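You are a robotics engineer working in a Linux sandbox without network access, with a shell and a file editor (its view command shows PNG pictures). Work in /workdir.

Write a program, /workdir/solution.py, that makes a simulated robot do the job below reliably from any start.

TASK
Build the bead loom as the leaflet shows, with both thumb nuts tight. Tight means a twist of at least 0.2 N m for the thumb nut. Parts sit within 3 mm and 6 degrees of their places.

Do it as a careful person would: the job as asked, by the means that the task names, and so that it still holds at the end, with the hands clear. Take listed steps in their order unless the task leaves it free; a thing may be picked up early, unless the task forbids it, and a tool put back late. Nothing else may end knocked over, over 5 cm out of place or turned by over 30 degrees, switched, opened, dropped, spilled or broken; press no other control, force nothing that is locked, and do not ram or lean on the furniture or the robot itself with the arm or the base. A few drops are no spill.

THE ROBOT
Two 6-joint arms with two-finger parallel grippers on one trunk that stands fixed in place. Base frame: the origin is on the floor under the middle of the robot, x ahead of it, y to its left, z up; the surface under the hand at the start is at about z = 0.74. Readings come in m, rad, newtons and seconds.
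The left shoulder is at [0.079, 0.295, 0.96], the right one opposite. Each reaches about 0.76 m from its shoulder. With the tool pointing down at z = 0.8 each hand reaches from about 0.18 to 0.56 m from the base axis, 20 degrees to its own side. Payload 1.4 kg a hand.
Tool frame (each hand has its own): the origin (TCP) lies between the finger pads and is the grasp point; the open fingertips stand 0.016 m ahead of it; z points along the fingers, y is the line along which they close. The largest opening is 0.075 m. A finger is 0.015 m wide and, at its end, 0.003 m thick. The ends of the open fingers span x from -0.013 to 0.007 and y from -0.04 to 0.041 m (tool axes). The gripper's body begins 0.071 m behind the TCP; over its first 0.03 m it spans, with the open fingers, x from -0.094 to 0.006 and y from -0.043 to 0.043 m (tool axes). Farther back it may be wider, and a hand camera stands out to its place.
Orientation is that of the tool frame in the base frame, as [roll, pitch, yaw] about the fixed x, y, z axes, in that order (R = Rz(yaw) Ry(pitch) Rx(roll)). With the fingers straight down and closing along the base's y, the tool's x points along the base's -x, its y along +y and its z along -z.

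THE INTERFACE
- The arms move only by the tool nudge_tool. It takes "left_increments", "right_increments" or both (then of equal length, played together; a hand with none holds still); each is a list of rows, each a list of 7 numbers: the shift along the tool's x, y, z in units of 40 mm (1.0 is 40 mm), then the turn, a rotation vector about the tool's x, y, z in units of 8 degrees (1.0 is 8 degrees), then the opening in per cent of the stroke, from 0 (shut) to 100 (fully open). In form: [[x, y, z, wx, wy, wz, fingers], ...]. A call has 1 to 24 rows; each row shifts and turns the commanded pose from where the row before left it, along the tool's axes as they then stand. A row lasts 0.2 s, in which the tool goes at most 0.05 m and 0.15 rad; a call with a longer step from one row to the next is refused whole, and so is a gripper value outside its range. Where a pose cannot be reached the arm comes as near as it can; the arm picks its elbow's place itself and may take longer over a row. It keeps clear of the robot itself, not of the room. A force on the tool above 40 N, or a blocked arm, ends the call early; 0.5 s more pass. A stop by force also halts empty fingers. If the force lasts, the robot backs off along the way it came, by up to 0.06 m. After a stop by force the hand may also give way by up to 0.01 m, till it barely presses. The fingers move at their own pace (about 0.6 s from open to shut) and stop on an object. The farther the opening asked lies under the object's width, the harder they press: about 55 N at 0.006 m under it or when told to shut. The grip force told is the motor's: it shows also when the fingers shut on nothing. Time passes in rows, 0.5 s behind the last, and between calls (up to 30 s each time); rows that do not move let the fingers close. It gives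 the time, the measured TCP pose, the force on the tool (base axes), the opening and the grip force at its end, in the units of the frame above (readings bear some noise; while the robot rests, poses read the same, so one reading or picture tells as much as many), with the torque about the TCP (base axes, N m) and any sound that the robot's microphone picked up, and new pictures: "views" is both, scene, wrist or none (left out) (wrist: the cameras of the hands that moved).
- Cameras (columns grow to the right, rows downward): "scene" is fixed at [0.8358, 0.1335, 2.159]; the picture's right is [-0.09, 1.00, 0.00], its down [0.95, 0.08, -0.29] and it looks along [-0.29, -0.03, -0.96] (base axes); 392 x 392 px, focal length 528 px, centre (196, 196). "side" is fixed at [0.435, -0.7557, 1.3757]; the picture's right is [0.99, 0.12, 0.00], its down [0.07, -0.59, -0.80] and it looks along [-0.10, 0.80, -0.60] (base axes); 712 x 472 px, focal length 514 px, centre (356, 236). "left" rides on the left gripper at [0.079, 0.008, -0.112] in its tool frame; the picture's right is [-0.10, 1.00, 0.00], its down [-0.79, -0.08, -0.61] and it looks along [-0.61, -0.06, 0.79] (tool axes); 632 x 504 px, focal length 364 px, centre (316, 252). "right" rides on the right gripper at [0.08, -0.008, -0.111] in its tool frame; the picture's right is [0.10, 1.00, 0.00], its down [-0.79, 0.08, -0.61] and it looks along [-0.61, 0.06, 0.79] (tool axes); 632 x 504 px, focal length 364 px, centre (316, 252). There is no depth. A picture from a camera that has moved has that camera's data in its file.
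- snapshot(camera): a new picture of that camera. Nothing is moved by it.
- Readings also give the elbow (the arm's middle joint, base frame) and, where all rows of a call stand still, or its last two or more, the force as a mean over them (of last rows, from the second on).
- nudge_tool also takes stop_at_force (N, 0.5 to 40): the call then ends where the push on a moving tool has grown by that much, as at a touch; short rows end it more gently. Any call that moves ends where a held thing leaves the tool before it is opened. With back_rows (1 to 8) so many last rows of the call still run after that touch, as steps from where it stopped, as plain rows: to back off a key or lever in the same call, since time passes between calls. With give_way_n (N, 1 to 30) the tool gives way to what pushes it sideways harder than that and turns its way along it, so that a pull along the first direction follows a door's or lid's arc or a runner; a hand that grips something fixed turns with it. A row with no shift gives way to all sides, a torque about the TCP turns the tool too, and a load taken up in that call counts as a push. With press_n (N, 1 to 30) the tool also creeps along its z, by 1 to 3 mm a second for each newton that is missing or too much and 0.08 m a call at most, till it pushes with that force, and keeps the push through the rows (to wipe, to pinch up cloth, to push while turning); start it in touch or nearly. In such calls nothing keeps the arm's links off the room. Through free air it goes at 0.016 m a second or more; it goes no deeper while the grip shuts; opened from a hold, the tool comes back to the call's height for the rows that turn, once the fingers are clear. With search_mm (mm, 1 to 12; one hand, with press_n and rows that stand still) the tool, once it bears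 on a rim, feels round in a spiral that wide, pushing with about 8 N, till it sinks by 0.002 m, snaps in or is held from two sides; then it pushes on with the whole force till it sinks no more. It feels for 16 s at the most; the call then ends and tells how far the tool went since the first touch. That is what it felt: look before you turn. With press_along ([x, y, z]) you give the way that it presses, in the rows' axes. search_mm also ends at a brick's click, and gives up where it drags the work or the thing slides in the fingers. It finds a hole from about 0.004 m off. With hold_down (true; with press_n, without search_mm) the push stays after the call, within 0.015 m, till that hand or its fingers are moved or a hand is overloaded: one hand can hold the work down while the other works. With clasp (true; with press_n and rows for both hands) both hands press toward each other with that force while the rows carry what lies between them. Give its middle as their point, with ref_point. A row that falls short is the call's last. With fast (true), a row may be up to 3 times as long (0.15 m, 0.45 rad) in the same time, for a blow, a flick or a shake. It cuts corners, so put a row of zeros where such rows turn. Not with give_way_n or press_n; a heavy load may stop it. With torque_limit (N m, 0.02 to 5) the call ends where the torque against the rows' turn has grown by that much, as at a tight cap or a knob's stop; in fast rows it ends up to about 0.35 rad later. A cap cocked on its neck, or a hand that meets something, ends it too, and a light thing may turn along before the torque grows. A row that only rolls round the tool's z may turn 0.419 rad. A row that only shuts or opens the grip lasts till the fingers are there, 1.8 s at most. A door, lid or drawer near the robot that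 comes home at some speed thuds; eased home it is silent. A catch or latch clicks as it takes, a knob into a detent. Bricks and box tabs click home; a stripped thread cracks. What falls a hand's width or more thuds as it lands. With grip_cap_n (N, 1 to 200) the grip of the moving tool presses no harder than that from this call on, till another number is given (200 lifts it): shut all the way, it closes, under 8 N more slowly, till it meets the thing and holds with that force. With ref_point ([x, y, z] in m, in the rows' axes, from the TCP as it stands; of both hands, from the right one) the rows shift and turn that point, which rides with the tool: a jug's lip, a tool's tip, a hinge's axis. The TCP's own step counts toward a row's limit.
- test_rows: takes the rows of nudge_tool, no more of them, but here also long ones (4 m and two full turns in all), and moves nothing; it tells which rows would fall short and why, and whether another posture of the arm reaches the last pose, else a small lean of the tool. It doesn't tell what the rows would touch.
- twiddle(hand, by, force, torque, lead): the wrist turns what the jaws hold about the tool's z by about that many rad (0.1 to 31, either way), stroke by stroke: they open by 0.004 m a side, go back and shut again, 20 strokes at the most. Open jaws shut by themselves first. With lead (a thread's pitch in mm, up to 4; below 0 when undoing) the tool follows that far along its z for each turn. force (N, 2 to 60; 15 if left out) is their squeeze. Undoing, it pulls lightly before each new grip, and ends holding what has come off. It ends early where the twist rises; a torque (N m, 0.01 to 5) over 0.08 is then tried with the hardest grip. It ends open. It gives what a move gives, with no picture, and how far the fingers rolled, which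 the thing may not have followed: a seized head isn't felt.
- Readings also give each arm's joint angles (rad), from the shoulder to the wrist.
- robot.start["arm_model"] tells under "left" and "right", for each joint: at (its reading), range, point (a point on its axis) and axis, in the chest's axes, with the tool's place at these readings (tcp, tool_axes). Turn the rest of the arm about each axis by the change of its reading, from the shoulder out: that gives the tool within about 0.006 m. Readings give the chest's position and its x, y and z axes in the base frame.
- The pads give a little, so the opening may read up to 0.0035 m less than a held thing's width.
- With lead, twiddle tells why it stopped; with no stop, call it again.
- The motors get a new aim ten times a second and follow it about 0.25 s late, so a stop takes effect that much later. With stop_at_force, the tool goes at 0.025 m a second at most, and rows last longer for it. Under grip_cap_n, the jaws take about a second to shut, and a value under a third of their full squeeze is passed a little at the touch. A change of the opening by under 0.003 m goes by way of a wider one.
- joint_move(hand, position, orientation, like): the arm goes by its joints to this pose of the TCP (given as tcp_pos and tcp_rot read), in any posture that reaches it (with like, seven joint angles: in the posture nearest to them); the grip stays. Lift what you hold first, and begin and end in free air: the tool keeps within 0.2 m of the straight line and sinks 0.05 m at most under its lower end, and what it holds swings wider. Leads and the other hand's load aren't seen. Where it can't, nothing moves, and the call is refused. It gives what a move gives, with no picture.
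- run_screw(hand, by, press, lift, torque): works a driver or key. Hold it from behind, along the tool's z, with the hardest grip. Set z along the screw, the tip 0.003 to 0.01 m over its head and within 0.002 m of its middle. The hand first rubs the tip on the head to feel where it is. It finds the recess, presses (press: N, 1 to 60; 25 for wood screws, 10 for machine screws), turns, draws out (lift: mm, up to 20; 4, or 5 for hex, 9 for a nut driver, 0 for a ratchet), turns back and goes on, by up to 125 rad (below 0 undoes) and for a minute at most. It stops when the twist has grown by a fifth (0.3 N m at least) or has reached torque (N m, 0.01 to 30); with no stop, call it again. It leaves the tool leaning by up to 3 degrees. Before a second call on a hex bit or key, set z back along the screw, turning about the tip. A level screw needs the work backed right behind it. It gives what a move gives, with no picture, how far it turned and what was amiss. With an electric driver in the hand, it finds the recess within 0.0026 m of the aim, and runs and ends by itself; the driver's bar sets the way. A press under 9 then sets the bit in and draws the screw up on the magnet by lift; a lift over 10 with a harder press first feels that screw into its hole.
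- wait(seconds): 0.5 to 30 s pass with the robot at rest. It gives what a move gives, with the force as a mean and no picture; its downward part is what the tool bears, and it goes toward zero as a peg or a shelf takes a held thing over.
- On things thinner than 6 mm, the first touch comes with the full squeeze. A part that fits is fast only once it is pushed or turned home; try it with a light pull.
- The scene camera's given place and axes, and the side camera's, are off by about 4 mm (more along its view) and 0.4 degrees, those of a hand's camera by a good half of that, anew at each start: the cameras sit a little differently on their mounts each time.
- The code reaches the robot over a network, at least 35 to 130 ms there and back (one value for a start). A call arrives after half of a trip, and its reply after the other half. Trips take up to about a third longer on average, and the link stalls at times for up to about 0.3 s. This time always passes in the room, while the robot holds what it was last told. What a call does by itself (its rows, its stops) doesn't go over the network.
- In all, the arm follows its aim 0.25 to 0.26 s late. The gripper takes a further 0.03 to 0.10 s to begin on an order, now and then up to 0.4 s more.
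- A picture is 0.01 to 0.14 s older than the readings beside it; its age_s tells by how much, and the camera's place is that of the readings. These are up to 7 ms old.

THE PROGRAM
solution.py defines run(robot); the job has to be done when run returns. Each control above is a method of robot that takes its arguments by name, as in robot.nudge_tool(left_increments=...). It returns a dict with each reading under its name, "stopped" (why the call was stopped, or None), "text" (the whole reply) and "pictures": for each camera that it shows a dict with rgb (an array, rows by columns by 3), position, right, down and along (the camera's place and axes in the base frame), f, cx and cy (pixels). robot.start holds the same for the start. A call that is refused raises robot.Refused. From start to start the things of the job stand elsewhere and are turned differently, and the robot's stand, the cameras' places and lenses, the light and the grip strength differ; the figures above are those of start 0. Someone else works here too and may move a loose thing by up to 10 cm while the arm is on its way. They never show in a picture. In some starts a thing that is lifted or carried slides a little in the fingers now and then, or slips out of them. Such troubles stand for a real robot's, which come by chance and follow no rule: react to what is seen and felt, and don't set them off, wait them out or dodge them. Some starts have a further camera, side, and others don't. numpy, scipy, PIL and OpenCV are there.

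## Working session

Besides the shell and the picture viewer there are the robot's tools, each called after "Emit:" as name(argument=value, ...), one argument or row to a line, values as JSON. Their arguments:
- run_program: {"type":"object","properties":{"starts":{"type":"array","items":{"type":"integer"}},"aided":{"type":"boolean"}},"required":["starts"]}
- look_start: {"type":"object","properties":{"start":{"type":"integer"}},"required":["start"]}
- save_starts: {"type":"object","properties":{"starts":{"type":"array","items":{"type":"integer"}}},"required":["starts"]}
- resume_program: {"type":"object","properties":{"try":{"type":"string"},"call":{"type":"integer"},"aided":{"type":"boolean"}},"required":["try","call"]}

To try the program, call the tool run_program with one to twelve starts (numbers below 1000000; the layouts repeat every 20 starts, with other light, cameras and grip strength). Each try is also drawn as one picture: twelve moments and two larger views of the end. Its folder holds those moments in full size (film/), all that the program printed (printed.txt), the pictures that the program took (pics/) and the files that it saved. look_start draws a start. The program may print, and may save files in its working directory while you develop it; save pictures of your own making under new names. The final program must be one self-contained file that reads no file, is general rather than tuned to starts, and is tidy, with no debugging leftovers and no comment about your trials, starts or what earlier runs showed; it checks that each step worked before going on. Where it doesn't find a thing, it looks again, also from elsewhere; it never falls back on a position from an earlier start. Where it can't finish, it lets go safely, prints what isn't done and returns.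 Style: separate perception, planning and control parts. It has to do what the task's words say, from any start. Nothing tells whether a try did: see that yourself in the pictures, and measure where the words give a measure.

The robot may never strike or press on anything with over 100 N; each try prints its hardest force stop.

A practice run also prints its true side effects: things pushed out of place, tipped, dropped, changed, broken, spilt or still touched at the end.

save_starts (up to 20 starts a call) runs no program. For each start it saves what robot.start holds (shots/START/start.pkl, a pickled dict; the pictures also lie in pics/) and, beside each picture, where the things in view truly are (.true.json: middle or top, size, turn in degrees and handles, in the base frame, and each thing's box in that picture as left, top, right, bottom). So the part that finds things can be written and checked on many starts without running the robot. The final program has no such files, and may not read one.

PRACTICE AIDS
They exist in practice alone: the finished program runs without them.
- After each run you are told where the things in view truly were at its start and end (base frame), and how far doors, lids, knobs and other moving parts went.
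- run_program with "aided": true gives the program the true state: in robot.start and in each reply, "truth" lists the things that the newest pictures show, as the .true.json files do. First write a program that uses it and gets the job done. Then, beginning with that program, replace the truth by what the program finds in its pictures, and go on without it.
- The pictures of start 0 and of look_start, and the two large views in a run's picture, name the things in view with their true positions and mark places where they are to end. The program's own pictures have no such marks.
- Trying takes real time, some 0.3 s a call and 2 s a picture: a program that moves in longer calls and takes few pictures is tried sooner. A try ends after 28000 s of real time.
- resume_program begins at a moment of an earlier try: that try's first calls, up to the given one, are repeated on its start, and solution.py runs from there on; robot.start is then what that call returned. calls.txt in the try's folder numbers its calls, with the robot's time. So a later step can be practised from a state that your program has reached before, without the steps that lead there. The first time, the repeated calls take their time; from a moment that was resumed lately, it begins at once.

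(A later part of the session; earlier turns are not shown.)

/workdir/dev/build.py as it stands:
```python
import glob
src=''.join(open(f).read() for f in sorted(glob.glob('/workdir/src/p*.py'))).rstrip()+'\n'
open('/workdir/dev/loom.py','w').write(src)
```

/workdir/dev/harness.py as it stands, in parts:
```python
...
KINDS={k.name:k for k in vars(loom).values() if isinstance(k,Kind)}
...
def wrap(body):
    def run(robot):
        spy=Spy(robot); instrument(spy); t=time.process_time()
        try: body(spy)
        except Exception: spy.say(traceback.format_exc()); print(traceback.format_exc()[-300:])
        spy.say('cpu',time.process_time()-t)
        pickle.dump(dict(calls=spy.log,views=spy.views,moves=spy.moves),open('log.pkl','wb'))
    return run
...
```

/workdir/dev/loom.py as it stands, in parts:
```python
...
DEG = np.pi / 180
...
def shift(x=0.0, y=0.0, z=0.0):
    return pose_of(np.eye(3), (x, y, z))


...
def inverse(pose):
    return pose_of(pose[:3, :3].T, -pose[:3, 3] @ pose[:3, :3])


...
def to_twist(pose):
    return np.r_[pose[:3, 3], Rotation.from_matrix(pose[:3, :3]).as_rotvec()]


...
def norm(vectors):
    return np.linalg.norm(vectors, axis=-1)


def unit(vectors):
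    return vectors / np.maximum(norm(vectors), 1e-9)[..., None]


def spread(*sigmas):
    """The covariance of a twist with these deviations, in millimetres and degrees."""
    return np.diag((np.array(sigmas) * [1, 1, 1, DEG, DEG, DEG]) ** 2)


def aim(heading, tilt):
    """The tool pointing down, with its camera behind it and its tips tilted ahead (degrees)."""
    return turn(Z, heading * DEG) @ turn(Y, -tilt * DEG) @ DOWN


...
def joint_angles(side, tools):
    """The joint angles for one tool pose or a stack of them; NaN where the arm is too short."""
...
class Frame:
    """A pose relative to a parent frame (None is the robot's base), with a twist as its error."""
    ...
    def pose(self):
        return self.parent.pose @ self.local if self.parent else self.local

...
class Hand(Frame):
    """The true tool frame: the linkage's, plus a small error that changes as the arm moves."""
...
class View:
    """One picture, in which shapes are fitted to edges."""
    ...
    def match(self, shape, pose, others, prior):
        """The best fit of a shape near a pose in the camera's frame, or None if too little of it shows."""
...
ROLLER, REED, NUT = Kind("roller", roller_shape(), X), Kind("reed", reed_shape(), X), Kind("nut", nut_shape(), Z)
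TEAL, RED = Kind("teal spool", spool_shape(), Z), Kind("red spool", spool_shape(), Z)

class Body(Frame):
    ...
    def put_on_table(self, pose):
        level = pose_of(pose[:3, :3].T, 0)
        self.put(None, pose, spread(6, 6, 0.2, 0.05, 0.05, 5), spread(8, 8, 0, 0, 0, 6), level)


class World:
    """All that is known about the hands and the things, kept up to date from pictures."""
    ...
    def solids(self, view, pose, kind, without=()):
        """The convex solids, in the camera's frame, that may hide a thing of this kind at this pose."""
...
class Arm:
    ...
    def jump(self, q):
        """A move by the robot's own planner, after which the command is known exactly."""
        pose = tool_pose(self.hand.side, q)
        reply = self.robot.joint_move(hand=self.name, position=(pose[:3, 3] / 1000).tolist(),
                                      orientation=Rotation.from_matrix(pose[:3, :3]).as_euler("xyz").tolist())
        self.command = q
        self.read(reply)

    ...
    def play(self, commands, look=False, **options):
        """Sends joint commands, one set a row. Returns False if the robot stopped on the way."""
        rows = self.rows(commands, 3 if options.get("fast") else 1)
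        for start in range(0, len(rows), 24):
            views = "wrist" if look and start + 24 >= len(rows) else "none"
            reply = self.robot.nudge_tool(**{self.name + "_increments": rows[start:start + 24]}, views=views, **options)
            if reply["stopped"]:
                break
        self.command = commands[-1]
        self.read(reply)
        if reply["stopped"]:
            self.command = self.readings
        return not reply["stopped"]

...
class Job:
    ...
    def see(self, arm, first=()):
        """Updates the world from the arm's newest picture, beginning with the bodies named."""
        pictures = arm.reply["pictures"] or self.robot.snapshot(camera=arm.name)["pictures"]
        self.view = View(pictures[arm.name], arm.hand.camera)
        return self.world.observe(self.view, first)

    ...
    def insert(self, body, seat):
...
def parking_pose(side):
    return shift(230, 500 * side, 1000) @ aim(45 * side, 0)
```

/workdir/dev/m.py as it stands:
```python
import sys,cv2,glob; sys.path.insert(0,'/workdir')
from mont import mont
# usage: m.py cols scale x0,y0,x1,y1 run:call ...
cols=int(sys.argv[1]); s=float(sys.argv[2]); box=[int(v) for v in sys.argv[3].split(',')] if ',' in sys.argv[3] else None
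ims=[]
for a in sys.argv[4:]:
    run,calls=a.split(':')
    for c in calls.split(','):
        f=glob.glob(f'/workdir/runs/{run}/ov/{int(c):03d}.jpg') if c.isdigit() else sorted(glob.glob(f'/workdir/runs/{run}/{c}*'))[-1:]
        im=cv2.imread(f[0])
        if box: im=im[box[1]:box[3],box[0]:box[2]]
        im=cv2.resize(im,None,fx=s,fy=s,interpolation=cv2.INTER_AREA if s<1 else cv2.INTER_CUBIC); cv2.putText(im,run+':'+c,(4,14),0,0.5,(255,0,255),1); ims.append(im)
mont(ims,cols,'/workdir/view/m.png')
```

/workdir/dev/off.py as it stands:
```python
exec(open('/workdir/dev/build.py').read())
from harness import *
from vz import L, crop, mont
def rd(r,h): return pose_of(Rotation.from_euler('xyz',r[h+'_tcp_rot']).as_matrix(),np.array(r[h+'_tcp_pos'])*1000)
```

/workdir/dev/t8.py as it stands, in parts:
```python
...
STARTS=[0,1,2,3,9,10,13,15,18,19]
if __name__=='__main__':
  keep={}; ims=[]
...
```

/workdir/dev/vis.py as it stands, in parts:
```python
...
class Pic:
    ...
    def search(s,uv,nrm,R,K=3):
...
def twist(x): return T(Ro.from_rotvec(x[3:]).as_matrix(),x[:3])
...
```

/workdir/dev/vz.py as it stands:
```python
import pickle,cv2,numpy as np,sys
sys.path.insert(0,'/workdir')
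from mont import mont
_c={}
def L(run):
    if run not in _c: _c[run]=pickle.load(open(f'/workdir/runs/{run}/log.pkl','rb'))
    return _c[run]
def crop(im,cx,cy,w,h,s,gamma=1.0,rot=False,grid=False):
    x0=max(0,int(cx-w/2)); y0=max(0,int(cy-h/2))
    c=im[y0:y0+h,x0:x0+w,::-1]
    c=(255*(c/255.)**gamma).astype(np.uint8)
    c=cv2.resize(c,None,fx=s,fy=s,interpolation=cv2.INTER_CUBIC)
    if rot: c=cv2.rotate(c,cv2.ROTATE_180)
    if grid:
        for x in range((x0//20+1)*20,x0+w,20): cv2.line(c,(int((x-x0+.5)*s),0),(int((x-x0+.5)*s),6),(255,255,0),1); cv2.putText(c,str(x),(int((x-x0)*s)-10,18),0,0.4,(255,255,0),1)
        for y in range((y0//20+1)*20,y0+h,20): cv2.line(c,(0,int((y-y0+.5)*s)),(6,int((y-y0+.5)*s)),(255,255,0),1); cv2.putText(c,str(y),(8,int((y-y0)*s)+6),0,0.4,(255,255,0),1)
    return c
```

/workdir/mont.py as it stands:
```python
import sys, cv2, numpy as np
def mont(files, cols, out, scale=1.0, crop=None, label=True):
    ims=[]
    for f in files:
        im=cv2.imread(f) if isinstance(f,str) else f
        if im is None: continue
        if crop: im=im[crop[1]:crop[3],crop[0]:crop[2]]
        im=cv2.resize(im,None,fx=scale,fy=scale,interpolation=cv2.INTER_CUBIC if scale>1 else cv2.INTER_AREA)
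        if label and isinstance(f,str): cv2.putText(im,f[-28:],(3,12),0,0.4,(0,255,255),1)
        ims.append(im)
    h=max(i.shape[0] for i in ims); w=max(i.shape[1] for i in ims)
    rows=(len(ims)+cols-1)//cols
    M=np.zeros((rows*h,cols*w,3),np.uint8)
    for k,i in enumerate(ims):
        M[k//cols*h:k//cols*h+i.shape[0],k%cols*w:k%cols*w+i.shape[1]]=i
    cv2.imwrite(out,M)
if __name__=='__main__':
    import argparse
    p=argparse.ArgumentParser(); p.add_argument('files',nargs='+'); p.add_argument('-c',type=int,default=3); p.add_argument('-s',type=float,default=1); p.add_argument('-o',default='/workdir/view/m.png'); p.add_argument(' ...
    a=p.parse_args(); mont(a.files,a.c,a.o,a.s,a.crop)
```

```bash
cd /workdir; for s in 14 16; do echo == $s; grep " step \|strokes\|!!" runs/015_start$s/log.txt | cut -c1-190 | sed 's/0\.766//; s/  */ /g; s/nudge_tool//; s/\[0\.[0-9]*, -*0\.[0-9]*, \]//' | head -32; done
```

```text
== 14
[130 320s] !!  stopped in row 1 (left hand): the held thing left the tool; the commanded pose is now the measured one | left joints allow a turn about the tool's z of: [2.094, -2.0
[137 337s] strokes left 20 300 150
[179 515s] step 2.50 [ 1.9 -1.2 1. 3. 0. 13. ] [ -4.6 -36.8 13.3 -11.2 -14.8 -21.1] -0.01 [('base', , -92.0)]
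[180 516s] step 5.00 [-4.1 2.3 0. -3. -5. 9. ] [ -3.9 -8.9 -15.2 14.6 -14.6 -22. ] -0.01 [('base', , -92.0)]
[181 517s] step 7.50 [-2.4 0.8 -0.8 -9. -6. 10. ] [ -2.3 -34.5 -12.8 -0. -18.2 -22. ] -0.02 [('base', , -92.0)]
[182 519s] step 10.00 [ 1.4 -1.6 0.5 -2. -3. 7. ] [ -4.1 -10.4 1.5 12.4 -16.7 -16.8] -0.02 [('base', , -92.0)]
[183 520s] step 12.50 [-0.7 0.7 -3.9 -3. -5. 7. ] [ -5.6 -32.7 -17.5 15.2 -20.5 -17.5] -0.02 [('base', , -92.0)]
[184 522s] step 15.00 [ -4.6 2.5 0.2 -9. -11. 6. ] [ -2.2 16.7 -15.2 14.4 -8.7 -11.8] -0.02 [('base', , -92.0)]
[185 523s] step 17.50 [ 2.3 -1.5 -2.7 -2. -2. 13. ] [ -0.5 -35.1 -11.9 11.4 -13.9 -19.7] -0.02 [('base', , -92.0)]
[186 524s] step 20.00 [-3.5 1.9 0.3 -5. -4. 11. ] [ -3.9 18.9 -19.3 18.2 -15.3 -19.8] -0.02 [('base', , -92.0)]
[187 525s] step 22.50 [-2.1 0.9 0.6 -2. -2. 12. ] [ -4.6 20.2 -22. 22.4 -17.6 -22.6] -0.02 [('base', , -92.0)]
[188 527s] step 25.00 [-4.7 2.3 0.2 -2. -1. 15. ] [ -2.7 20.8 -23.5 22.7 -12.6 -21.7] 0.02 [('base', , -92.0)]
[189 528s] step 27.50 [-3.8 1.8 0.7 -3. -2. 19. ] [ -1.1 20.9 -23.1 24.1 -18.1 -27.9] 0.02 [('base', , -92.0)]
[190 529s] step 30.00 [-5. 1.3 -0.5 2. -2. 14. ] [ -4.4 17.4 -16.2 15.2 -18.1 -19. ] 0.02 [('base', , -92.0)]
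[191 531s] step 32.50 [-4.6 2. 0.4 0. -3. 15. ] [ -3.8 21.1 -23.6 22.8 -16.6 -20.9] 0.02 [('base', , -92.0)]
[192 532s] step 35.00 [-4.8 2.8 0.1 -3. -2. 10. ] [ -2.7 23.2 -27.2 26. -18.2 -23.2] 0.01 [('base', , -92.0)]
[193 533s] step 37.50 [-5.2 3. 0.2 -3. -6. 11. ] [ -3. 22.6 -27.9 27.7 -19. -18.2] 0.00 [('base', , -92.0)]
[194 534s] step 40.00 [-4.7 3.2 0.6 -5. 2. 11. ] [ -4.8 21.6 -24.9 23.8 -20.4 -20.9] 0.00 [('base', , -92.0)]
[195 536s] step 42.50 [-5.5 2.8 -0.6 2. -2. 7. ] [ -4.7 20.1 -21.6 20.1 -20.2 -16.3] 0.00 [('base', , -92.0)]
[196 537s] step 45.00 [-4.4 2.5 0.1 -1. 9. 6. ] [ -3.2 18.9 -19.1 17.9 -13.9 -18.5] 0.01 [('base', , -92.0)]
[197 538s] step 47.50 [-5.5 3.1 0. 0. -6. 10. ] [ -0.7 21.3 -23.6 22.9 -18.7 -19.2] 0.01 [('base', , -92.0)]
[223 596s] strokes right 15 225 60
[259 731s] !!  stopped in row 4 (right hand): the held thing left the tool; the commanded pose is now the measured one | right joints allow a turn about the tool's z of: [1.047, -0
[263 742s] step 2.50 [-3.4 0.1 -0.4 8. -1. 6. ] [-20. 0.2 -6.4 20.4 49.8 72.8] -0.00 [('base', , -91.0), (' nut', [0.513, -0.116, 0.787], -173.0)]
[264 744s] step 5.00 [ 3.6 4.3 3.6 -4. 2. 2. ] [-19.8 -23.8 45.3 -5.2 56.3 73.6] 0.01 [('base', , -91.0), (' nut', [0.513, -0.116, 0.787], -173.0)]
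[265 745s] step 7.50 [ 4.7 4.9 1.3 -1. 6. 3. ] [-19.1 -17.4 33.5 38.1 62.4 74.4] 0.02 [('base', , -91.0), (' nut', [0.513, -0.116, 0.787], -173.0)]
[266 746s] step 10.00 [3.8 3.4 2.6 7. 6. 0. ] [-18.9 -1.7 37. 37.1 61.4 78.1] 0.03 [('base', , -91.0), (' nut', [0.513, -0.116, 0.787], -173.0)]
[267 747s] step 12.50 [5.5 4.9 2.6 6. 5. 6. ] [-17.8 -13. 41.5 32.9 65.2 81.1] 0.04 [('base', , -91.0), (' nut', [0.512, -0.116, 0.787], -173.0)]
[268 748s] step 15.00 [5. 5.3 1.5 3. 6. 7. ] [-18.7 -19.4 35.7 43. 61.2 70.2] 0.05 [('base', , -91.0), (' nut', [0.512, -0.116, 0.787], -173.0)]
[269 750s] step 17.50 [4.3 3. 3.2 2. 6. 7. ] [-17.5 -2.2 36.5 43.1 63.4 73.6] 0.06 [('base', , -91.0), (' nut', [0.512, -0.116, 0.787], -173.0)]
[270 751s] step 20.00 [2.8 3.3 1.4 4. 6. 4. ] [-16.9 -12.4 38.5 40.3 65.1 73.7] 0.06 [('base', , -91.0), (' nut', [0.512, -0.116, 0.787], -173.0)]
[271 752s] step 22.50 [4.1 4.8 2.9 1. 7. 5. ] [-18.2 -22.8 40.7 42.6 63.7 71.8] 0.08 [('base', , -91.0), (' nut', [0.512, -0.116, 0.787], -173.0)]
== 16
[151 388s] strokes left 15 300 140
[185 519s] !!  stopped in row 7 (left hand): the held thing left the tool; the commanded pose is now the measured one | left joints allow a turn about the tool's z of: [2.269, -1.9
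[189 529s] step 2.50 [ 5.4 -2.5 -1.6 -4. 20. 28. ] [ -2.2 -36. 22.1 22.6 -33.2 -114.1] -0.00 [('base', , -85.0), (' nut', [0.503, 0.148, 0.787], -168.0)]
[190 530s] step 5.00 [ 5.2 -0.8 -0.6 -18. 21. 25. ] [ 5.7 -36. 19.7 25.9 -31.9 -114.7] -0.00 [('base', , -85.0), (' nut', [0.503, 0.148, 0.787], -171.0)]
[191 532s] step 7.50 [ 6. -1.9 -2.6 -5. 24. 28. ] [ -0.6 -35.7 2.7 26.4 -31.2 -113.1] -0.01 [('base', , -85.0), (' nut', [0.503, 0.148, 0.787], -173.0)]
[192 533s] step 10.00 [ 3.8 -0.3 -3.5 -14. 17. 29. ] [ 1.4 -34.3 -17.3 29.6 -32.5 -119.4] 0.01 [('base', , -85.0), (' nut', [0.503, 0.148, 0.787], -175.0)]
[193 534s] step 12.50 [ 2.9 -1. -3.1 -10. 21. 33. ] [ 1.6 -34.1 -17.4 31.5 -33.3 -124. ] 0.01 [('base', , -85.0), (' nut', [0.503, 0.148, 0.787], -178.0)]
[194 536s] step 15.00 [ 3.8 -1.1 -4. -8. 18. 35. ] [ 2. -33.3 -19.3 35. -32.8 -121.5] 0.01 [('base', , -85.0), (' nut', [0.503, 0.148, 0.787], 180.0)]
[195 537s] step 17.50 [ 2.3 -2. -3.6 9. 12. 34. ] [ -0.5 -33. -20.1 37.3 -32.6 -124.7] 0.01 [('base', , -85.0), (' nut', [0.503, 0.148, 0.787], 177.0)]
[196 538s] step 20.00 [ 0.8 -2.1 -4.4 15. 14. 39. ] [ 0.1 -30.1 -24.7 40.8 -37.1 -135.2] 0.24 [('base', , -85.0), (' nut', [0.503, 0.148, 0.787], 175.0)]
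[197 540s] step 22.50 [-2.7 0.2 -6.4 -1. 4. 39. ] [ 2.9 -30.5 -26.5 43. -33.5 -128.5] 0.27 [('base', , -85.0), (' nut', [0.502, 0.148, 0.787], 173.0)]
[198 541s] step 25.00 [-0.8 -0.3 -6. 3. 1. 32. ] [ -3. -29.4 -26. 35.9 -36.4 -122.3] 0.15 [('base', , -85.0), (' nut', [0.501, 0.149, 0.787], 169.0)]
[199 542s] step 27.50 [ 0.4 -0.5 -6.1 4. 3. 29. ] [ -0.3 -31.1 -22.3 37.3 -33.8 -122.7] 0.01 [('base', , -85.0), (' nut', [0.5, 0.149, 0.787], 167.0)]
[200 544s] step 30.00 [ 1. -1.1 -6.3 7. 4. 29. ] [ -2.7 -31.9 -21.7 38.7 -33.7 -119.9] -0.06 [('base', , -85.0), (' nut', [0.5, 0.149, 0.787], 165.0)]
[201 545s] step 32.50 [ 2.7 -2.6 -4.6 23. 15. 27. ] [ -3.4 -33.3 -17.8 37. -33.6 -117.2] -0.12 [('base', , -85.0), (' nut', [0.5, 0.149, 0.787], 162.0)]
[202 546s] step 35.00 [-1.2 -0.4 -4.8 1. 1. 33. ] [ 0.1 -32. -21.7 37. -33.2 -121.2] -0.11 [('base', , -84.0), (' nut', [0.499, 0.149, 0.787], 160.0)]
[203 547s] step 37.50 [-1. -0.6 -5.9 7. 1. 28. ] [ -3.2 -29.7 -24.8 42.5 -33.5 -121.8] -0.09 [('base', , -84.0), (' nut', [0.498, 0.15, 0.787], 157.0)]
[204 548s] step 40.00 [ 1.3 -1.7 -3.2 17. 23. 22. ] [ 1.4 -30.2 -23.9 44.7 -30.5 -116.1] -0.10 [('base', , -84.0), (' nut', [0.499, 0.15, 0.787], 155.0)]
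[205 550s] step 42.50 [ 1.1 -2.1 -4.7 20. 10. 26. ] [ -5.8 -28.3 -27.7 45.8 -31.9 -117.5] -0.08 [('base', , -84.0), (' nut', [0.498, 0.15, 0.787], 152.0)]
[206 551s] step 45.00 [ 1.8 -1.4 -3.7 18. 20. 27. ] [ 0.1 -27.3 -30.6 51.1 -30.6 -121.2] -0.08 [('base', , -84.0), (' nut', [0.498, 0.15, 0.787], 150.0)]
[207 552s] step 47.50 [ 0.8 -0.7 -3.5 22. 17. 28. ] [ -4.5 -26.5 -31.7 53.9 -30.2 -120.4] -0.08 [('base', , -84.0), (' nut', [0.498, 0.15, 0.787], 147.0)]
[229 603s] strokes right 25 160 60
[289 778s] step 2.50 [ 3.9 1.9 0.1 12. 2. 30. ] [ 13. -42. 13.6 -5.2 26.2 41.2] -0.01 [('base', , -85.0), (' nut', [0.497, 0.147, 0.787], 149.0), (' nut', [0.
[290 780s] step 5.00 [ 6.1 2.2 -0.2 7. 3. 24. ] [ 12.1 -43.9 17. -7.9 25.8 41. ] -0.01 [('base', , -85.0), (' nut', [0.497, 0.147, 0.787], 149.0), (' nut', [0.
[291 781s] step 7.50 [ 4.7 2.5 0.2 -6. -8. 33. ] [ 5.3 -46. 21. -10.5 26.5 47.2] -0.02 [('base', , -85.0), (' nut', [0.497, 0.147, 0.787], 149.0), (' nut', [0.
[292 782s] step 10.00 [ 4.6 2.6 0.4 5. 1. 32. ] [ 9.6 -40.9 12.1 -1.9 26.1 44.7] -0.02 [('base', , -85.0), (' nut', [0.497, 0.147, 0.787], 149.0), (' nut', [0
[293 783s] step 12.50 [ 5.6 3.5 -0.4 -13. -2. 34. ] [ 5.6 -39.6 7.5 22.5 28.4 46.8] -0.03 [('base', , -85.0), (' nut', [0.497, 0.147, 0.787], 149.0), (' nu
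[294 784s] step 15.00 [ 5.4 2.7 -0.3 -13. -6. 38. ] [ 10.4 -41. 11.9 17.6 28.8 50.4] -0.04 [('base', , -85.0), (' nut', [0.497, 0.147, 0.787], 149.0), (' nu
[295 786s] step 17.50 [ 4.9 3.1 0.6 -2. -4. 38. ] [ 12.2 -41.8 12.5 17.9 30.9 55.9] -0.06 [('base', , -85.0), (' nut', [0.497, 0.147, 0.787], 149.0), (' nut', [0
[296 787s] step 20.00 [ 4.4 2.3 0.2 11. -3. 43. ] [ 12.3 -40. 8.4 22.2 29.7 55.7] -0.07 [('base', , -85.0), (' nut', [0.497, 0.147, 0.787], 149.0), (' nut', [0
[297 788s] step 22.50 [ 4.6 1.3 0.3 9. 6. 43. ] [ 12.3 -39. -3.1 23.6 27.6 53. ] -0.09 [('base', , -85.0), (' nut', [0.496, 0.147, 0.787], 149.0), (' nut', [0
[298 789s] step 25.00 [ 3. 0.1 0. 13. 0. 46. ] [ 12.1 -39.2 -12.8 23.9 27.8 55.4] -0.11 [('base', , -85.0), (' nut', [0.496, 0.147, 0.787], 149.0), (' nut', [0
```

```bash
cd /workdir; cat > dev/lg.py <<'E'
import sys,re
run,lo,hi=sys.argv[1],int(sys.argv[2]),int(sys.argv[3]); pat=sys.argv[4] if len(sys.argv)>4 else '.'; w=int(sys.argv[5]) if len(sys.argv)>5 else 150
for l in open(f'/workdir/runs/{run}/log.txt'):
    m=re.match(r'\[(\d+) ',l)
    if m and lo<=int(m.group(1))<=hi and re.search(pat,l):
        l=re.sub(r'^\[(\d+) \d+s\]',r'\1',l); l=re.sub(r' +',' ',l.strip()); l=l.replace('[ ','[').replace(' ]',']').replace("nudge_tool ",'').replace('| bad: |','|')
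        l=re.sub(r"\('base', \[[^]]*\], ([-\d.]+)\)",r'B\1',l); l=re.sub(r"\(' nut', \[[^]]*, 0\.(\d+)\], ([-\d.]+)\)",r'N\1:\2',l); l=re.sub(r'(\d)\.(?=[ \]])',r'\1',l)
        print(l[:w])
E
python dev/lg.py 015_start16 289 310 step | sed 's/\] \[[^]]*\]/]/'; echo; python dev/lg.py 015_start16 176 188 "stroke|end"; echo;  python dev/lg.py 015_start16 278 288 "stroke|end"; echo; python dev/lg.py 015_start4 0 500 " step " | sed 's/\] \[[^]]*\]/]/' | head -20; grep -il "crack\|sound" runs/015*/log.txt
```

```text
289 step 2.50 [3.9 1.9 0.1 12 2 30] -0.01 [B-85.0, N787:149.0, N787:116.0]
290 step 5.00 [6.1 2.2 -0.2 7 3 24] -0.01 [B-85.0, N787:149.0, N787:113.0]
291 step 7.50 [4.7 2.5 0.2 -6 -8 33] -0.02 [B-85.0, N787:149.0, N787:111.0]
292 step 10.00 [4.6 2.6 0.4 5 1 32] -0.02 [B-85.0, N787:149.0, N787:109.0]
293 step 12.50 [5.6 3.5 -0.4 -13 -2 34] -0.03 [B-85.0, N787:149.0, N787:107.0]
294 step 15.00 [5.4 2.7 -0.3 -13 -6 38] -0.04 [B-85.0, N787:149.0, N787:104.0]
295 step 17.50 [4.9 3.1 0.6 -2 -4 38] -0.06 [B-85.0, N787:149.0, N787:102.0]
296 step 20.00 [4.4 2.3 0.2 11 -3 43] -0.07 [B-85.0, N787:149.0, N787:100.0]
297 step 22.50 [4.6 1.3 0.3 9 6 43] -0.09 [B-85.0, N787:149.0, N787:98.0]
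298 step 25.00 [3 0.1 0 13 0 46] -0.11 [B-85.0, N787:149.0, N787:95.0]
299 step 27.50 [2.8 0.5 0 16 -2 48] -0.13 [B-85.0, N787:149.0, N787:93.0]
300 step 30.00 [2.6 0.9 0.5 12 4 50] -0.16 [B-85.0, N787:149.0, N787:91.0]
301 step 32.50 [-0.6 -2.7 -0.4 9 3 55] -0.19 [B-85.0, N787:149.0, N787:89.0]
302 step 35.00 [-3.6 -4.2 0.5 8 -5 56] -0.19 [B-86.0, N787:148.0, N787:87.0]
303 step 37.50 [-0.3 -1.1 -2.2 12 1 56] -0.18 [B-86.0, N787:148.0, N787:84.0]
304 step 40.00 [-0.9 -2.4 0.3 6 5 60] -1.08 [B-86.0, N787:148.0, N787:82.0]
305 step 42.50 [-3.3 -4.2 -0.2 14 -2 64] -1.14 [B-86.0, N787:148.0, N787:81.0]

176 stroke [1.1 0.2 5.1] [0.1 0.2 3.1] [B-85.0, N788:71.0]
177 end [-1.6 0.1 4.3] [-5 1.9 0.4 -1 5 2]
178 stroke [-2 0.8 4.6] [0.1 0.1 2.6] [B-85.0, N788:-88.0]
179 end [-0.6 2.3 3.9] [-4 1.5 -0.1 -2 5 6]
180 stroke [-1.6 1.5 4.2] [0.1 0.1 2.1] [B-85.0, N788:114.0]
181 end [-1 1.6 4.9] [-4.9 2.2 -0.5 -6 -7 7]
182 stroke [-1 0.7 6] [0 0.2 1.8] [B-85.0, N787:-45.0]
183 end [-6 -4 5.2] [-5.2 0.7 0.5 -3 0 4]
184 stroke [-1.6 -0.6 5.9] [0.1 0.2 1.4] [B-85.0, N787:-152.0]
185 end [-8.8 1.4 8.6] [0.6 -0.2 -0.7 -3 5 -3]

278 stroke [1.2 -1.1 -2.1] [0.1 0 1.3] [B-85.0, N787:149.0, N787:145.0]
279 end [1.2 -1.9 -2.1] [-4.3 -5.2 1.1 -4 1 4]
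280 stroke [-0 -1.9 -2.8] [0.1 0.1 1.3] [B-85.0, N787:149.0, N787:120.0]
281 end [0.9 -1.9 -2.1] [-4.9 -4.9 0.3 0 -1 9]
282 stroke [0 -2.1 -3.3] [0.1 0.1 1.3] [B-85.0, N787:149.0, N787:117.0]
283 end [-1.2 -1.2 -3.7] [-5 -4.5 -0.5 2 3 9]
284 stroke [2 -0.6 -2.5] [0.1 0.1 1.3] [B-85.0, N787:149.0, N787:117.0]
285 end [1.6 -2 -2.5] [-5 -4.2 0.4 -1 -2 11]

181 step 2.50 [-0.2 -1.5 -3.5 4 -6 26] -0.00 [B-85.0, N787:35.0]
182 step 5.00 [0.1 -0.3 -5.1 0 -9 29] 0.01 [B-85.0, N787:33.0]
183 step 7.50 [0.7 -0.5 -4.7 2 3 31] 0.01 [B-85.0, N787:31.0]
184 step 10.00 [1.1 -0.9 -3.8 2 4 33] 0.00 [B-85.0, N787:29.0]
185 step 12.50 [0.4 -0.5 -5.7 3 3 36] 0.00 [B-85.0, N787:27.0]
186 step 15.00 [-3.1 0.1 -0.1 7 -7 38] 0.00 [B-85.0, N787:24.0]
187 step 17.50 [-1.9 1.3 0 -1 -2 39] -0.00 [B-85.0, N787:22.0]
188 step 20.00 [-3.4 0.8 0.5 6 -9 41] -0.01 [B-85.0, N787:19.0]
189 step 22.50 [-2.8 0.3 -0.5 -11 -2 47] -0.02 [B-85.0, N787:17.0]
190 step 25.00 [0.1 0.4 0.9 -3 5 47] -0.04 [B-86.0, N787:15.0]
191 step 27.50 [-3.9 0.7 -0.3 2 -17 48] -0.10 [B-86.0, N787:12.0]
192 step 30.00 [-2.4 1.1 0.7 -2 4 57] -0.11 [B-86.0, N787:10.0]
193 step 32.50 [-0.9 -0.2 -4.4 -7 -3 53] -1.20 [B-87.0, N787:8.0]
194 step 35.00 [-1.7 1 -0.2 -14 -1 58] -1.48 [B-87.0, N787:5.0]
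195 step 37.50 [-3.2 0 -0.3 5 -8 65] -1.60 [B-87.0, N787:3.0]
374 step 2.50 [3.1 2 -0.4 19 -22 1] -0.01 [B-88.0, N787:2.0, N793:-2.0]
375 step 5.00 [2.7 1.3 0 9 -17 9] -0.01 [B-88.0, N787:2.0, N793:-5.0]
376 step 7.50 [3 2.5 0.5 3 -14 3] -0.02 [B-88.0, N787:2.0, N793:-8.0]
377 step 10.00 [3.9 1.8 0 -4 16 4] -0.02 [B-88.0, N787:2.0, N793:-10.0]
378 step 12.50 [4.5 1.9 -0.3 -2 -2 9] -0.03 [B-88.0, N787:2.0, N793:-13.0]
```

```bash
cd /workdir; echo ==7; python dev/lg.py 015_start7 104 121 "aim|at |wig|!!" | head -20; echo ==12; python dev/lg.py 015_start12 134 141; echo ==14; python dev/lg.py 015_start14 121 131; python dev/lg.py 015_start14 304 311; echo ==4; python dev/lg.py 015_start4 212 232 "aim|at |wig|!!|strok|hand \[.*\]$" | grep -v see; python dev/lg.py 015_start4 414 423; echo ==16;  python dev/lg.py 015_start16 309 330 | head -24
```

```text
==7
106 aim [-2.9 1 -3.1] 0.73
107 aim [-0.5 0.7 -0.2] 0.23
108 at [1.4 1.9 23.2 0.4 -0.5 0.2] [-0.1 0.5 8.7]
108 wiggle
109 at [5.2 4.3 23.5 0.8 -1.4 0.1] [2.9 1.6 2.1]
109 wiggle
110 at [9.2 2.4 23.8 0.4 -2.2 -0.5] [3.9 2.4 1.6]
111 aim [-1.5 0.2 -2.2] 0.29
112 aim [-0.5 -1.3 -2.1] 0.29
113 aim [-0.5 1.2 0.4] 0.15
114 at [-0.1 0.6 11.9 -0.2 -0.5 0.5] [-0.5 -0.7 0.8]
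114 wiggle
115 at [0.3 0.5 9.5 0.1 -0.1 0] [2.9 0.8 -1]
115 wiggle
116 at [0.4 0.5 9.5 0 -0.3 -0.2] [3.3 1.2 3.3]
117 aim [0.1 0.2 -0.4] 0.27
118 at [0.3 0.5 9.5 -0.1 -0.2 0.2] [-0.2 0.4 1.6]
119 at [0.5 0.5 9.3 -0 -0.4 0.2] [-1.4 0.3 11.7]
119 wiggle
120 at [0.4 0.5 9.4 0.4 -0.5 0.1] [3.9 0.5 2.7]
==12
136 see l nut 0.79/86 | hand [0.9 -0.1 -0.1]
137 see l nut 0.67/86 | hand [0.6 0.1 0.3]
137 aim [-3.5 -1.2 -0.5] 0.28
138 see l nut 0.73/86 | hand [0.1 -0.1 0.1]
138 aim [0.1 -0.3 0.7] 0.25
139 !! None | left hand out of reach, approached as far as the arm can: row 2 (row 2: the arm would meet the robot's body; short by 0.003 m and 0.0 ra
139 see l nut 0.74/86 | hand [0.2 -0 0.2]
139 at grasp [-2.2 -0.3 -14.2 -0 0 0]
141 Traceback (most recent call last):
141 cpu 22.93
==14
121 see r base 0.86/170 | bad: bar 0.52/124 | hand [0.2 1.1 -0]
121 checkpoint 5
121 plan nut left 0.17 8 26
123 see l nut 0.84/87 | hand [0.9 0.7 1.1]
124 see l nut 0.78/87 | hand [0.2 0.3 0.6]
124 aim [-1.9 2 -2.3] 0.20
125 see l nut 0.77/87 | hand [0.3 -0.1 0.5]
125 aim [-0.3 1.2 -2.5] 0.28
126 see l nut 0.80/87 | hand [0.2 0.1 0.1]
126 at grasp [-0.4 0.5 -0.4 -0 -0 -0]
129 see l nut 0.77/87 | hand [-0.3 -0.3 0.6]
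129 in hand [-3.6 3 -22.9 0.1 0.1 0]
130 !! stopped in row 1 (left hand): the held thing left the tool; the commanded pose is now the measured one | left joints allow a turn about the too
130 see l base 0.85/135 nut 0.81/87 | hand [1 0.7 0.5]
304 see r rest 0.67/155 rolle 0.75/109 | hand [-0.4 0.3 0.1]
304 aim [3.6 7.5 -2.3] 4.81
305 see r rest 0.64/161 rolle 0.73/132 | hand [0.2 0.1 -0.1]
305 aim [2 3.3 -3.1] 3.70
306 see r rest 0.63/162 rolle 0.72/136 | hand [0.2 0.1 -0.2]
306 aim [1.5 1.7 -4.6] 3.41
307 see r rest 0.64/168 rolle 0.72/138 | hand [0.1 0.2 0.1]
307 aim [-0.1 0 -5.9] 2.79
308 see r rest 0.63/163 rolle 0.72/138 | hand [0.3 -0.1 0.3]
308 aim [-1.1 -0.7 -8.3] 2.31
309 see r rest 0.64/139 rolle 0.71/135 | hand [-0.4 0.7 -0.6]
309 at grasp [-6.9 -1.6 -5.3 -0 -0 -0]
311 Traceback (most recent call last):
311 cpu 50.40
==4
212 aim [0.6 0.6 1.8] 0.40
213 at [0.2 0.4 8.9 0.1 -0.1 0.1] [-2.3 -1.9 5.8]
213 wiggle
214 at [2 -0 9.2 0.2 -0.5 -0] [3.5 1.4 -1.6]
214 wiggle
215 at [7.2 0.1 5.8 -0.1 -1.2 0] [4.1 2.6 -1.2]
216 at [7.3 0.1 5.8 -0.1 -1.1 0.1] [0.7 0.2 6]
216 wiggle
217 at [7.3 0.1 5.8 0.1 -1.5 0.1] [2.6 0 0.5]
217 wiggle
218 at [7.3 -0.1 5.9 0.1 -1.4 0.1] [3.9 2.4 -0.3]
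219 aim [0.4 0 1.6] 0.26
220 at [-0.3 -0.1 9.2 0.1 -0 -0.1] [-1.1 -2.3 6.1]
220 wiggle
221 at [3.2 -0.2 9.5 0.1 -0.7 0] [3.6 2.2 0.1]
221 wiggle
222 at [-2.6 -0.1 4.6 0.1 0.5 0.1] [2.9 0.9 -0.8]
223 at [-2.8 -0.2 2.5 0 0.7 0.1] [0.3 -0.8 5.9]
224 at [-2.3 -0.2 2.2 0.2 2.8 0] [-1.1 -1.2 7.1]
225 at [-1.7 0 1.8 0.6 1 0.1] [2.7 0.1 1.5]
226 at [-1.6 0.1 1.8 0.7 0.9 0] [0.3 -0.9 9.9]
227 at [-1.5 0.2 1.7 0.8 0.9 0] [-0.9 -0.8 10]
228 at [-1.4 0.2 1.7 0.9 1 0] [0.3 -1.3 10.6]
229 at [-1.4 0.2 1.7 0.9 1 0] [-1.3 -2.6 8]
230 at [-1.4 0.3 1.7 0.9 1.1 -0] [-0.3 -1.4 8.4]
231 at [-1.5 0.3 1.8 1 1.1 -0] [0 -2.3 9.4]
232 at [-1.6 0.3 1.8 1 1.2 0] [0.1 -2.6 8]
415 see r rest 0.78/150 rolle 0.85/105 | hand [0.5 -1.9 -0.7]
416 see r rest 0.84/128 rolle 0.87/93 | hand [-0.7 -0.4 0]
416 aim [21.3 18 -3.8] 7.43
417 see r rest 0.82/129 rolle 0.87/91 | hand [-0.3 -0.7 0]
417 aim [21.4 14.9 -2.9] 6.64
418 see r rest 0.82/130 rolle 0.87/90 | hand [0.2 0.1 -0.1]
418 aim [21.6 14.1 -2.1] 5.87
419 see r rest 0.81/134 rolle 0.87/94 | hand [0.1 0.6 -0.1]
419 aim [21.5 13.1 -4.4] 5.32
420 see r rest 0.80/139 rolle 0.85/94 | hand [0.3 0.8 -0.1]
420 aim [20.8 11.8 -5.9] 5.03
421 see r rest 0.77/138 rolle 0.83/102 | hand [0.3 -0.5 0.3]
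421 at grasp [-27.4 8.3 12.6 -0 -0 -0.1]
423 Traceback (most recent call last):
423 cpu 90.53
==16
311 see l rest 0.77/171 rolle 0.83/140 | hand [-0.2 0.2 -0.3]
312 see l rest 0.74/147 rolle 0.82/136 | hand [-0.2 0.7 -0.1]
312 aim [-20.5 -2.2 -2.1] 4.56
313 see l rest 0.75/138 rolle 0.82/135 | hand [-0.1 0.2 -0.1]
313 aim [-17.8 -4.5 -0.8] 4.31
314 see l rest 0.76/133 rolle 0.81/137 | hand [0 0.1 -0.1]
314 aim [-20.3 -2.6 -4.7] 3.98
315 see l rest 0.78/128 rolle 0.83/136 | hand [0.1 -0 0.1]
315 aim [-22.8 -4.6 -6.5] 3.50
316 see l rest 0.75/127 rolle 0.84/137 | hand [-0.4 0.1 -0]
316 aim [-23.3 -5.7 -8.5] 3.16
317 see l rest 0.68/109 rolle 0.86/127 | hand [2.4 -0.9 -0.6]
317 at grasp [31.1 -7.1 -2.4 -0 0 -0.1]
320 see l rolle 0.34/107 | hand [1.1 0.3 0]
320 in hand [36.3 3.5 7.5 0 0 -0.1]
321 see l base 0.86/230 rolle 0.33/110 | hand [-2 1 -0.2]
322 see l base 0.84/225 rolle 0.33/109 | bad: cheek 0.55/40 | hand [-0.8 0.3 -0.7]
322 aim [-7.6 -0.8 24.4] 3.78
323 see l base 0.84/228 rolle 0.35/111 | hand [-0.2 -0.3 -0.4]
323 aim [-7.3 -0.7 24.1] 3.60
324 see l base 0.84/234 rolle 0.35/108 | bad: cheek 0.54/37 | hand [-0.4 0.4 -0.3]
324 aim [-7.2 -1 24] 3.26
325 see l base 0.83/234 rolle 0.35/107 | hand [-0.3 0.1 -0.3]
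325 aim [-7 -1.1 24] 2.92
```

```bash
cd /workdir; python dev/lg.py 015_start4 300 373 "stroke|!!|checkp" | cut -c1-110 | head -24;  python dev/lg.py 015_start16 230 242 "stroke|!!|checkp" | cut -c1-110; python dev/lg.py 015_start16 214 229 "at |aim|in hand|plan"; python dev/lg.py 015_start0 0 3000 "!!|plan|strokes" 190| head -20; grep -h "robot's body" runs/015_start12/log.txt | cut -c1-500; python dev/m.py 3 0.75 130,60,830,560 015_start4:213,222,230 015_start14:126,129 015_start12:139
```

```text
361 strokes right 20 210 60
369 stroke [-13 19.3 0.1] [0.1 0 7.1] [B-87.0, N787:3.0, N793:25.0]
370 !! stopped in row 6 (right hand): the held thing left the tool; the commanded pose is now the measured one
234 stroke [0.7 -3.2 -0.8] [0 -0.1 7.1] [B-84.0, N787:150.0, N793:137.0]
236 stroke [1 -3.3 -1.4] [0 0 7.1] [B-84.0, N787:150.0, N793:38.0]
238 stroke [1.5 -2.4 -1.9] [0.1 -0 6.8] [B-84.0, N787:150.0, N792:-58.0]
240 stroke [2 -3.3 -2.3] [0.1 0.1 6.5] [B-84.0, N787:150.0, N792:-156.0]
242 stroke [0.6 -3.1 -0.8] [0.1 0.1 6.2] [B-84.0, N787:150.0, N792:104.0]
214 aim [1 -1.8 -1.9] 0.21
215 aim [-0.3 -1.2 -1.4] 0.24
216 at grasp [0.1 -1.1 0.4 -0 0 -0]
219 in hand [0.8 0.2 0.5 -0 -0 0]
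221 aim [-2.5 -0 2.5] 0.38
222 aim [1 -0.4 -0.2] 3.21
223 aim [-0.2 -0.8 -0.1] 0.35
224 at [0.6 -1.3 6.1 0 -0.5 -0.1] [-2.9 -2.2 4.7]
225 at [3.2 0.3 -0.1 0.2 -0.6 0.3] [3.5 2.2 -1.1]
8 plan cheek left 2.20 8 30
27 plan cheek left 1.49 8 30
44 plan cheek right 1.55 8 30
61 plan cheek left 0.59 8 30
84 plan bar left 0.37 8 22
107 plan bar right 1.57 8 22
125 plan nut left 0.15 8 26
195 strokes left 15 300 145
258 plan nut left 0.62 8 26
2621 strokes left 15 165 65
2631 !! stopped in row 6 (left hand): the held thing left the tool; the commanded pose is now the measured one | left joints allow a turn about the tool's z of: [2.094, -0.873] stopped in ro
2633 !! stopped in row 6 (left hand): the held thing left the tool; the commanded pose is now the measured one | left joints allow a turn about the tool's z of: [2.269, -0.698] stopped in ro
2656 plan roller left 0.35 8 22
[139 347s] !! nudge_tool None | left hand out of reach, approached as far as the arm can: row 2 (row 2: the arm would meet the robot's body; short by 0.003 m and 0.0 rad) left joints allow a turn about the tool's z of: [1.571, -2.094]
```

View /workdir/view/m.png

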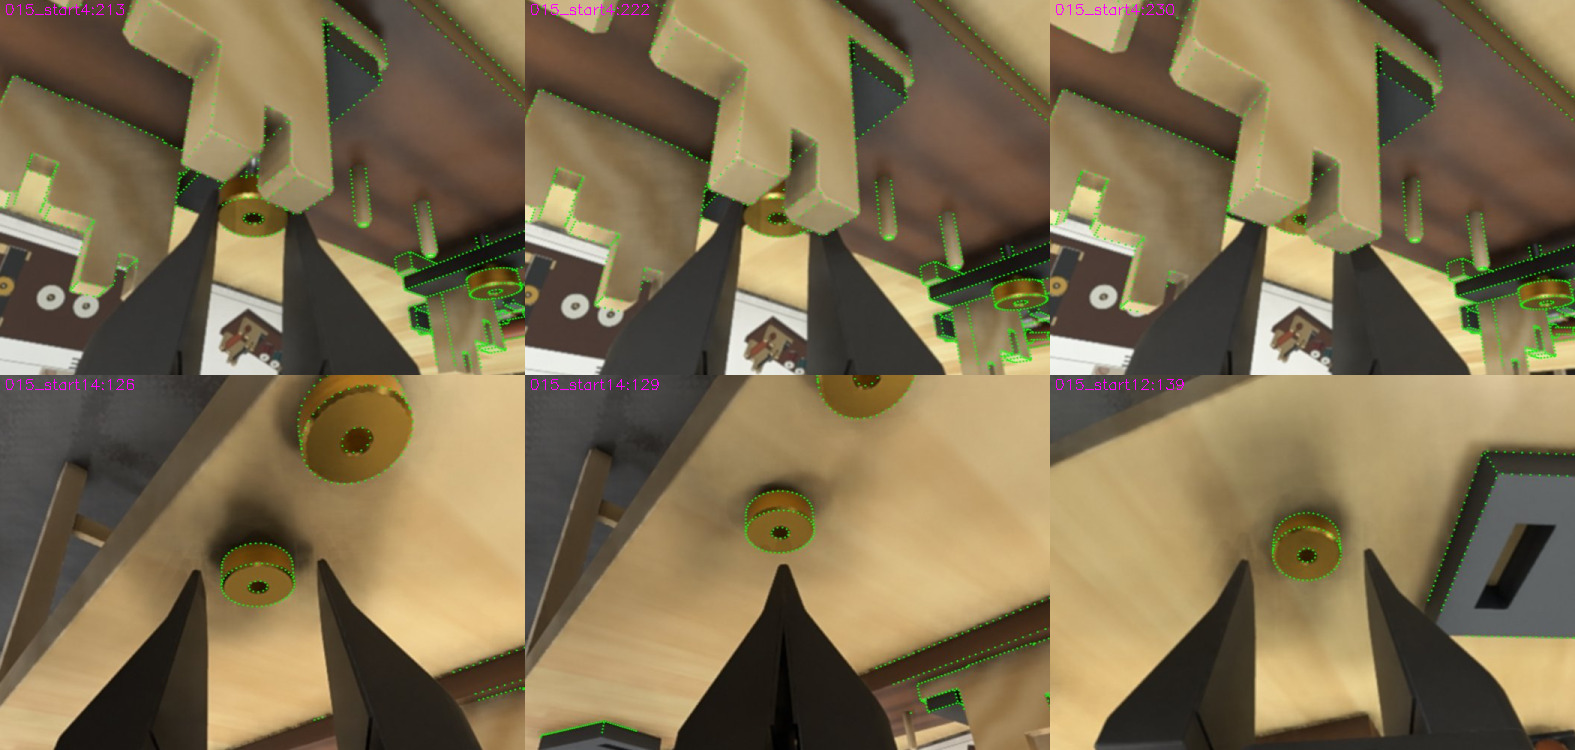

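```bash
cd /workdir/dev; cat > t13.py <<'E'
from off import *
np.set_printoptions(precision=0,suppress=True,linewidth=200,formatter={'float':'{:4.0f}'.format})
for n,h,fn,q0,c0,C,q,w,wd in L('015_start16')['moves']:
    if 152<=n<=162: print(n,fn[:4],'e',(C[-1]-q)*1e3,'v',(C[-2]-C[-3])*1e3 if len(C)>2 else '','F',w[:3],'q',q*100)
E
python t13.py; python lg.py 015_start16 152 162 "stroke|end|aim"; ls ../runs/015_start4/pics | head -5; cat > t14.py <<'E'
from off import *
import glob,collections
def pic(run,n,h,off=0):
    f=glob.glob(f'/workdir/runs/{run}/pics/*_{h}.png'); return sorted(f)
def views(run):
    lg=L(run); fs={h:pic(run,0,h) for h in SIDES}; idx={h:1 if fs[h] and fs[h][0].split('/')[-1].startswith('000') else 0 for h in SIDES}; byn={}
    for n,name,k,r in lg['calls']:
        h=k.get('camera') if name=='snapshot' else [x for x in SIDES if x+'_increments' in k][0] if k.get('views')=='wrist' else None
        if h in SIDES and idx[h]<len(fs[h]): byn[n]=fs[h][idx[h]]; idx[h]+=1
    for v in lg['views']:
        if v[0] in byn:
            f=byn[v[0]]; p=json.load(open(f[:-4]+'.json')); p['rgb']=cv2.imread(f)[:,:,::-1]; yield v,p
if __name__=='__main__':
  res=collections.defaultdict(list)
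  for run in ['015_start4','015_start7','015_start12','015_start14','015_start16']:
    for (n,h,q,d,H,C,bs),p in views(run):
        if n>320 or run.endswith('4') and 226<n<400: continue
        w=World(); hand=w.hands[h]; hand.width=40
        for k,M in bs: w.add(KINDS[k]).put_on_table(M)
        cam=Frame(w.filter,None,C,np.zeros((6,6))); v=None
        for b in w.bodies:
            P=inverse(C)@b.pose; dist=norm(P[:3,3])
            if b.kind.name in('nut','bar','teal spool','red spool') and abs(b.pose[2,3]-740)<1 and dist<230:
                v=v or View(p,cam); sol=w.solids(v,b.pose,b.kind,[b])+[pl@inverse(inverse(C)@H@shift(y=s*20)) for s in(1,-1) for pl in Hand.FINGERS[s].planes]
                m=v.match(b.kind.shape,P,sol,spread(4,4,4,.1,.1,1))
                if m and m.count>60: res[b.kind.name[-5:]].append((unit(P[:3,3])@P[:3,:3]@m.twist[:3],m.score))
  for k,x in res.items(): x=np.array(x); print(k,len(x),'ray %.1f +- %.1f score %.2f'%(x[:,0].mean(),x[:,0].std(),x[:,1].mean()))
E
python t14.py
```

```text
152 trav e [  -1   22   12  -15   -0  -11] v [   0   18   38  -56    0    0] F [   0   -1    1] q [  33   78  129   82  143  -42]
153 sett e [  10   18   29  -27   16   13] v [   4    5    7  -11    5    5] F [   0   -0    2] q [  32   81  130   79  143  -43]
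154 sett e [   9   16   24  -18   14   14] v [   4    5    7  -11    5    5] F [   0    1    1] q [  33   81  132   77  143  -43]
155 glid e [   2   25   13  -11   -9   -0] v [  -0    6    7  -12   -1   -0] F [   1   -0    2] q [  32   83  136   71  143  -43]
156 tigh e [   4   19   -8    9   23   27] v [   1   13  -27   58   42  234] F [  -4    1    0] q [  32   85  130   83  174   92]
157 tigh e [  -0   21  -14   12    8  -36] v [  -0   25  -45   88   33 -262] F [  -5    1    1] q [  32   93  116  113  129 -183]
158 tigh e [   4   18   -5    2   19   31] v [  -6   15  -30   64   46  255] F [  -4    2   -0] q [  32   85  129   84  175   92]
159 tigh e [  -1   15   -1   -2   10  -34] v [  -0   25  -47   89   32 -263] F [  -5    2    0] q [  32   93  114  114  129 -183]
160 tigh e [   3   17   -8    8   19   33] v [  -6   15  -30   64   46  255] F [  -4    2    1] q [  33   85  130   83  175   92]
161 tigh e [  -1   19   -9    8    9  -38] v [  -0   26  -47   89   33 -263] F [  -5    1   -0] q [  32   93  115  113  129 -182]
162 tigh e [   3   20   -6    5   19   34] v [  -6   15  -30   64   46  255] F [  -5    2    1] q [  33   85  129   84  175   92]
153 aim [2.2 -0.2 2.5] 0.27
154 aim [1.1 -0.5 -0.7] 0.31
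156 stroke [0.4 0.1 2.3] [-0 -0.2 7.1] [B-85.0, N793:-141.0]
157 end [-1.1 0 1.5] [-5.3 1 1.1 -1 3 8]
158 stroke [0.4 1.5 3] [-0 0.1 7] [B-85.0, N792:61.0]
159 end [-1.4 0.1 1.9] [-4.7 2.2 0.1 0 1 6]
160 stroke [-0.1 1.2 1.5] [-0.1 0 6.4] [B-85.0, N792:-98.0]
161 end [-1.2 0.2 1.6] [-4.6 1.2 -0.2 -3 4 2]
162 stroke [0.5 1 3.4] [0 0.1 6] [B-85.0, N792:104.0]
000_left.json
000_left.png
000_right.json
000_right.png
000_scene.json
bar 37 ray -0.1 +- 0.3 score 0.96
spool 8 ray -0.4 +- 0.2 score 0.84
nut 35 ray -1.2 +- 0.5 score 0.77
```

```bash
cd /workdir; cat > solution.py <<'E'
import sys; sys.path.insert(0,'/workdir/dev')
from harness import *
def body(spy):
    job=Job(spy); out=[]
    for arm in sorted(job.arms.values(),key=lambda a:-a.hand.side*a.hand.pose[1,3]): arm.jump(joint_angles(arm.hand.side,parking_pose(arm.hand.side)))
    arm=job.arms[job.world.hands['left']]; A=shift(350,250,1020)@aim(0,0); arm.jump(joint_angles(1,A))
    def row(a,b): t=to_twist(inverse(a)@b); return [*t[:3]/40,*t[3:]/(8*DEG),100]
    for x,y,hd,t in [(x,y,hd,t) for y in (0,150,300,450,560) for x in (200,230,260,290) for hd,t in ((0,0),(0,25),(-70,10),(60,10))]:
        B=shift(x,y,1020)@aim(hd,t); C=shift(z=-270)@B
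        r=spy.r.test_rows(left_increments=np.array([row(A,B),row(B,C)]).tolist()); out.append((x,y,hd,t,r['text']))
    pickle.dump(out,open('probe.pkl','wb'))
run=wrap(body)
E
```

```text
(no output)
```

Emit:
run_program(
  starts=[12],
  aided=true,
)

```text
start 12: the program ran to its end; ended at 15 s after 83 calls; force stops 0; side effects: none; picture: runs/016_start12/film.png
truly, at the start (base frame, m): loom base middle [0.474, 0.084, 0.766], turned -88.0 degrees; loom cheek middle [0.304, 0.389, 0.785], turned -24.0 degrees; loom cheek middle [0.285, 0.345, 0.785], turned -24.0 degrees; warp roller middle [0.533, 0.358, 0.76], turned -95.0 degrees; spring reed middle [0.528, 0.31, 0.76], turned -95.0 degrees; clamp bar middle [0.431, 0.486, 0.745], turned 52.0 degrees; teal thread spool middle [0.278, -0.4, 0.758], turned -35.0 degrees; loom cheek middle [0.323, -0.179, 0.785], turned 8.0 degrees; loom cheek middle [0.329, -0.226, 0.785], turned 8.0 degrees; warp roller middle [0.46, -0.152, 0.76], turned -87.0 degrees; spring reed middle [0.462, -0.2, 0.76], turned -87.0 degrees; clamp bar middle [0.598, -0.244, 0.745], turned -18.0 degrees; red thread spool middle [0.288, 0.076, 0.758], turned 83.0 degrees; thumb nut middle [0.259, 0.27, 0.747], turned 147.0 degrees; thumb nut middle [0.459, -0.285, 0.747], turned -84.0 degrees; cheek stand middle [0.303, 0.364, 0.748], turned -24.0 degrees
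truly, at the end (base frame, m): loom base middle [0.474, 0.084, 0.766], turned -88.0 degrees; loom cheek middle [0.304, 0.389, 0.785], turned -24.0 degrees; loom cheek middle [0.285, 0.345, 0.785], turned -24.0 degrees; warp roller middle [0.533, 0.358, 0.76], turned -95.0 degrees; spring reed middle [0.528, 0.31, 0.76], turned -95.0 degrees; clamp bar middle [0.431, 0.486, 0.745], turned 52.0 degrees; teal thread spool middle [0.278, -0.4, 0.758], turned -35.0 degrees; loom cheek middle [0.323, -0.179, 0.785], turned 8.0 degrees; loom cheek middle [0.329, -0.226, 0.785], turned 8.0 degrees; warp roller middle [0.46, -0.152, 0.76], turned -87.0 degrees; spring reed middle [0.462, -0.2, 0.76], turned -87.0 degrees; clamp bar middle [0.598, -0.244, 0.745], turned -18.0 degrees; red thread spool middle [0.288, 0.076, 0.758], turned 83.0 degrees; thumb nut middle [0.259, 0.27, 0.747], turned 147.0 degrees; thumb nut middle [0.459, -0.285, 0.747], turned -84.0 degrees; cheek stand middle [0.303, 0.364, 0.748], turned -24.0 degrees
```

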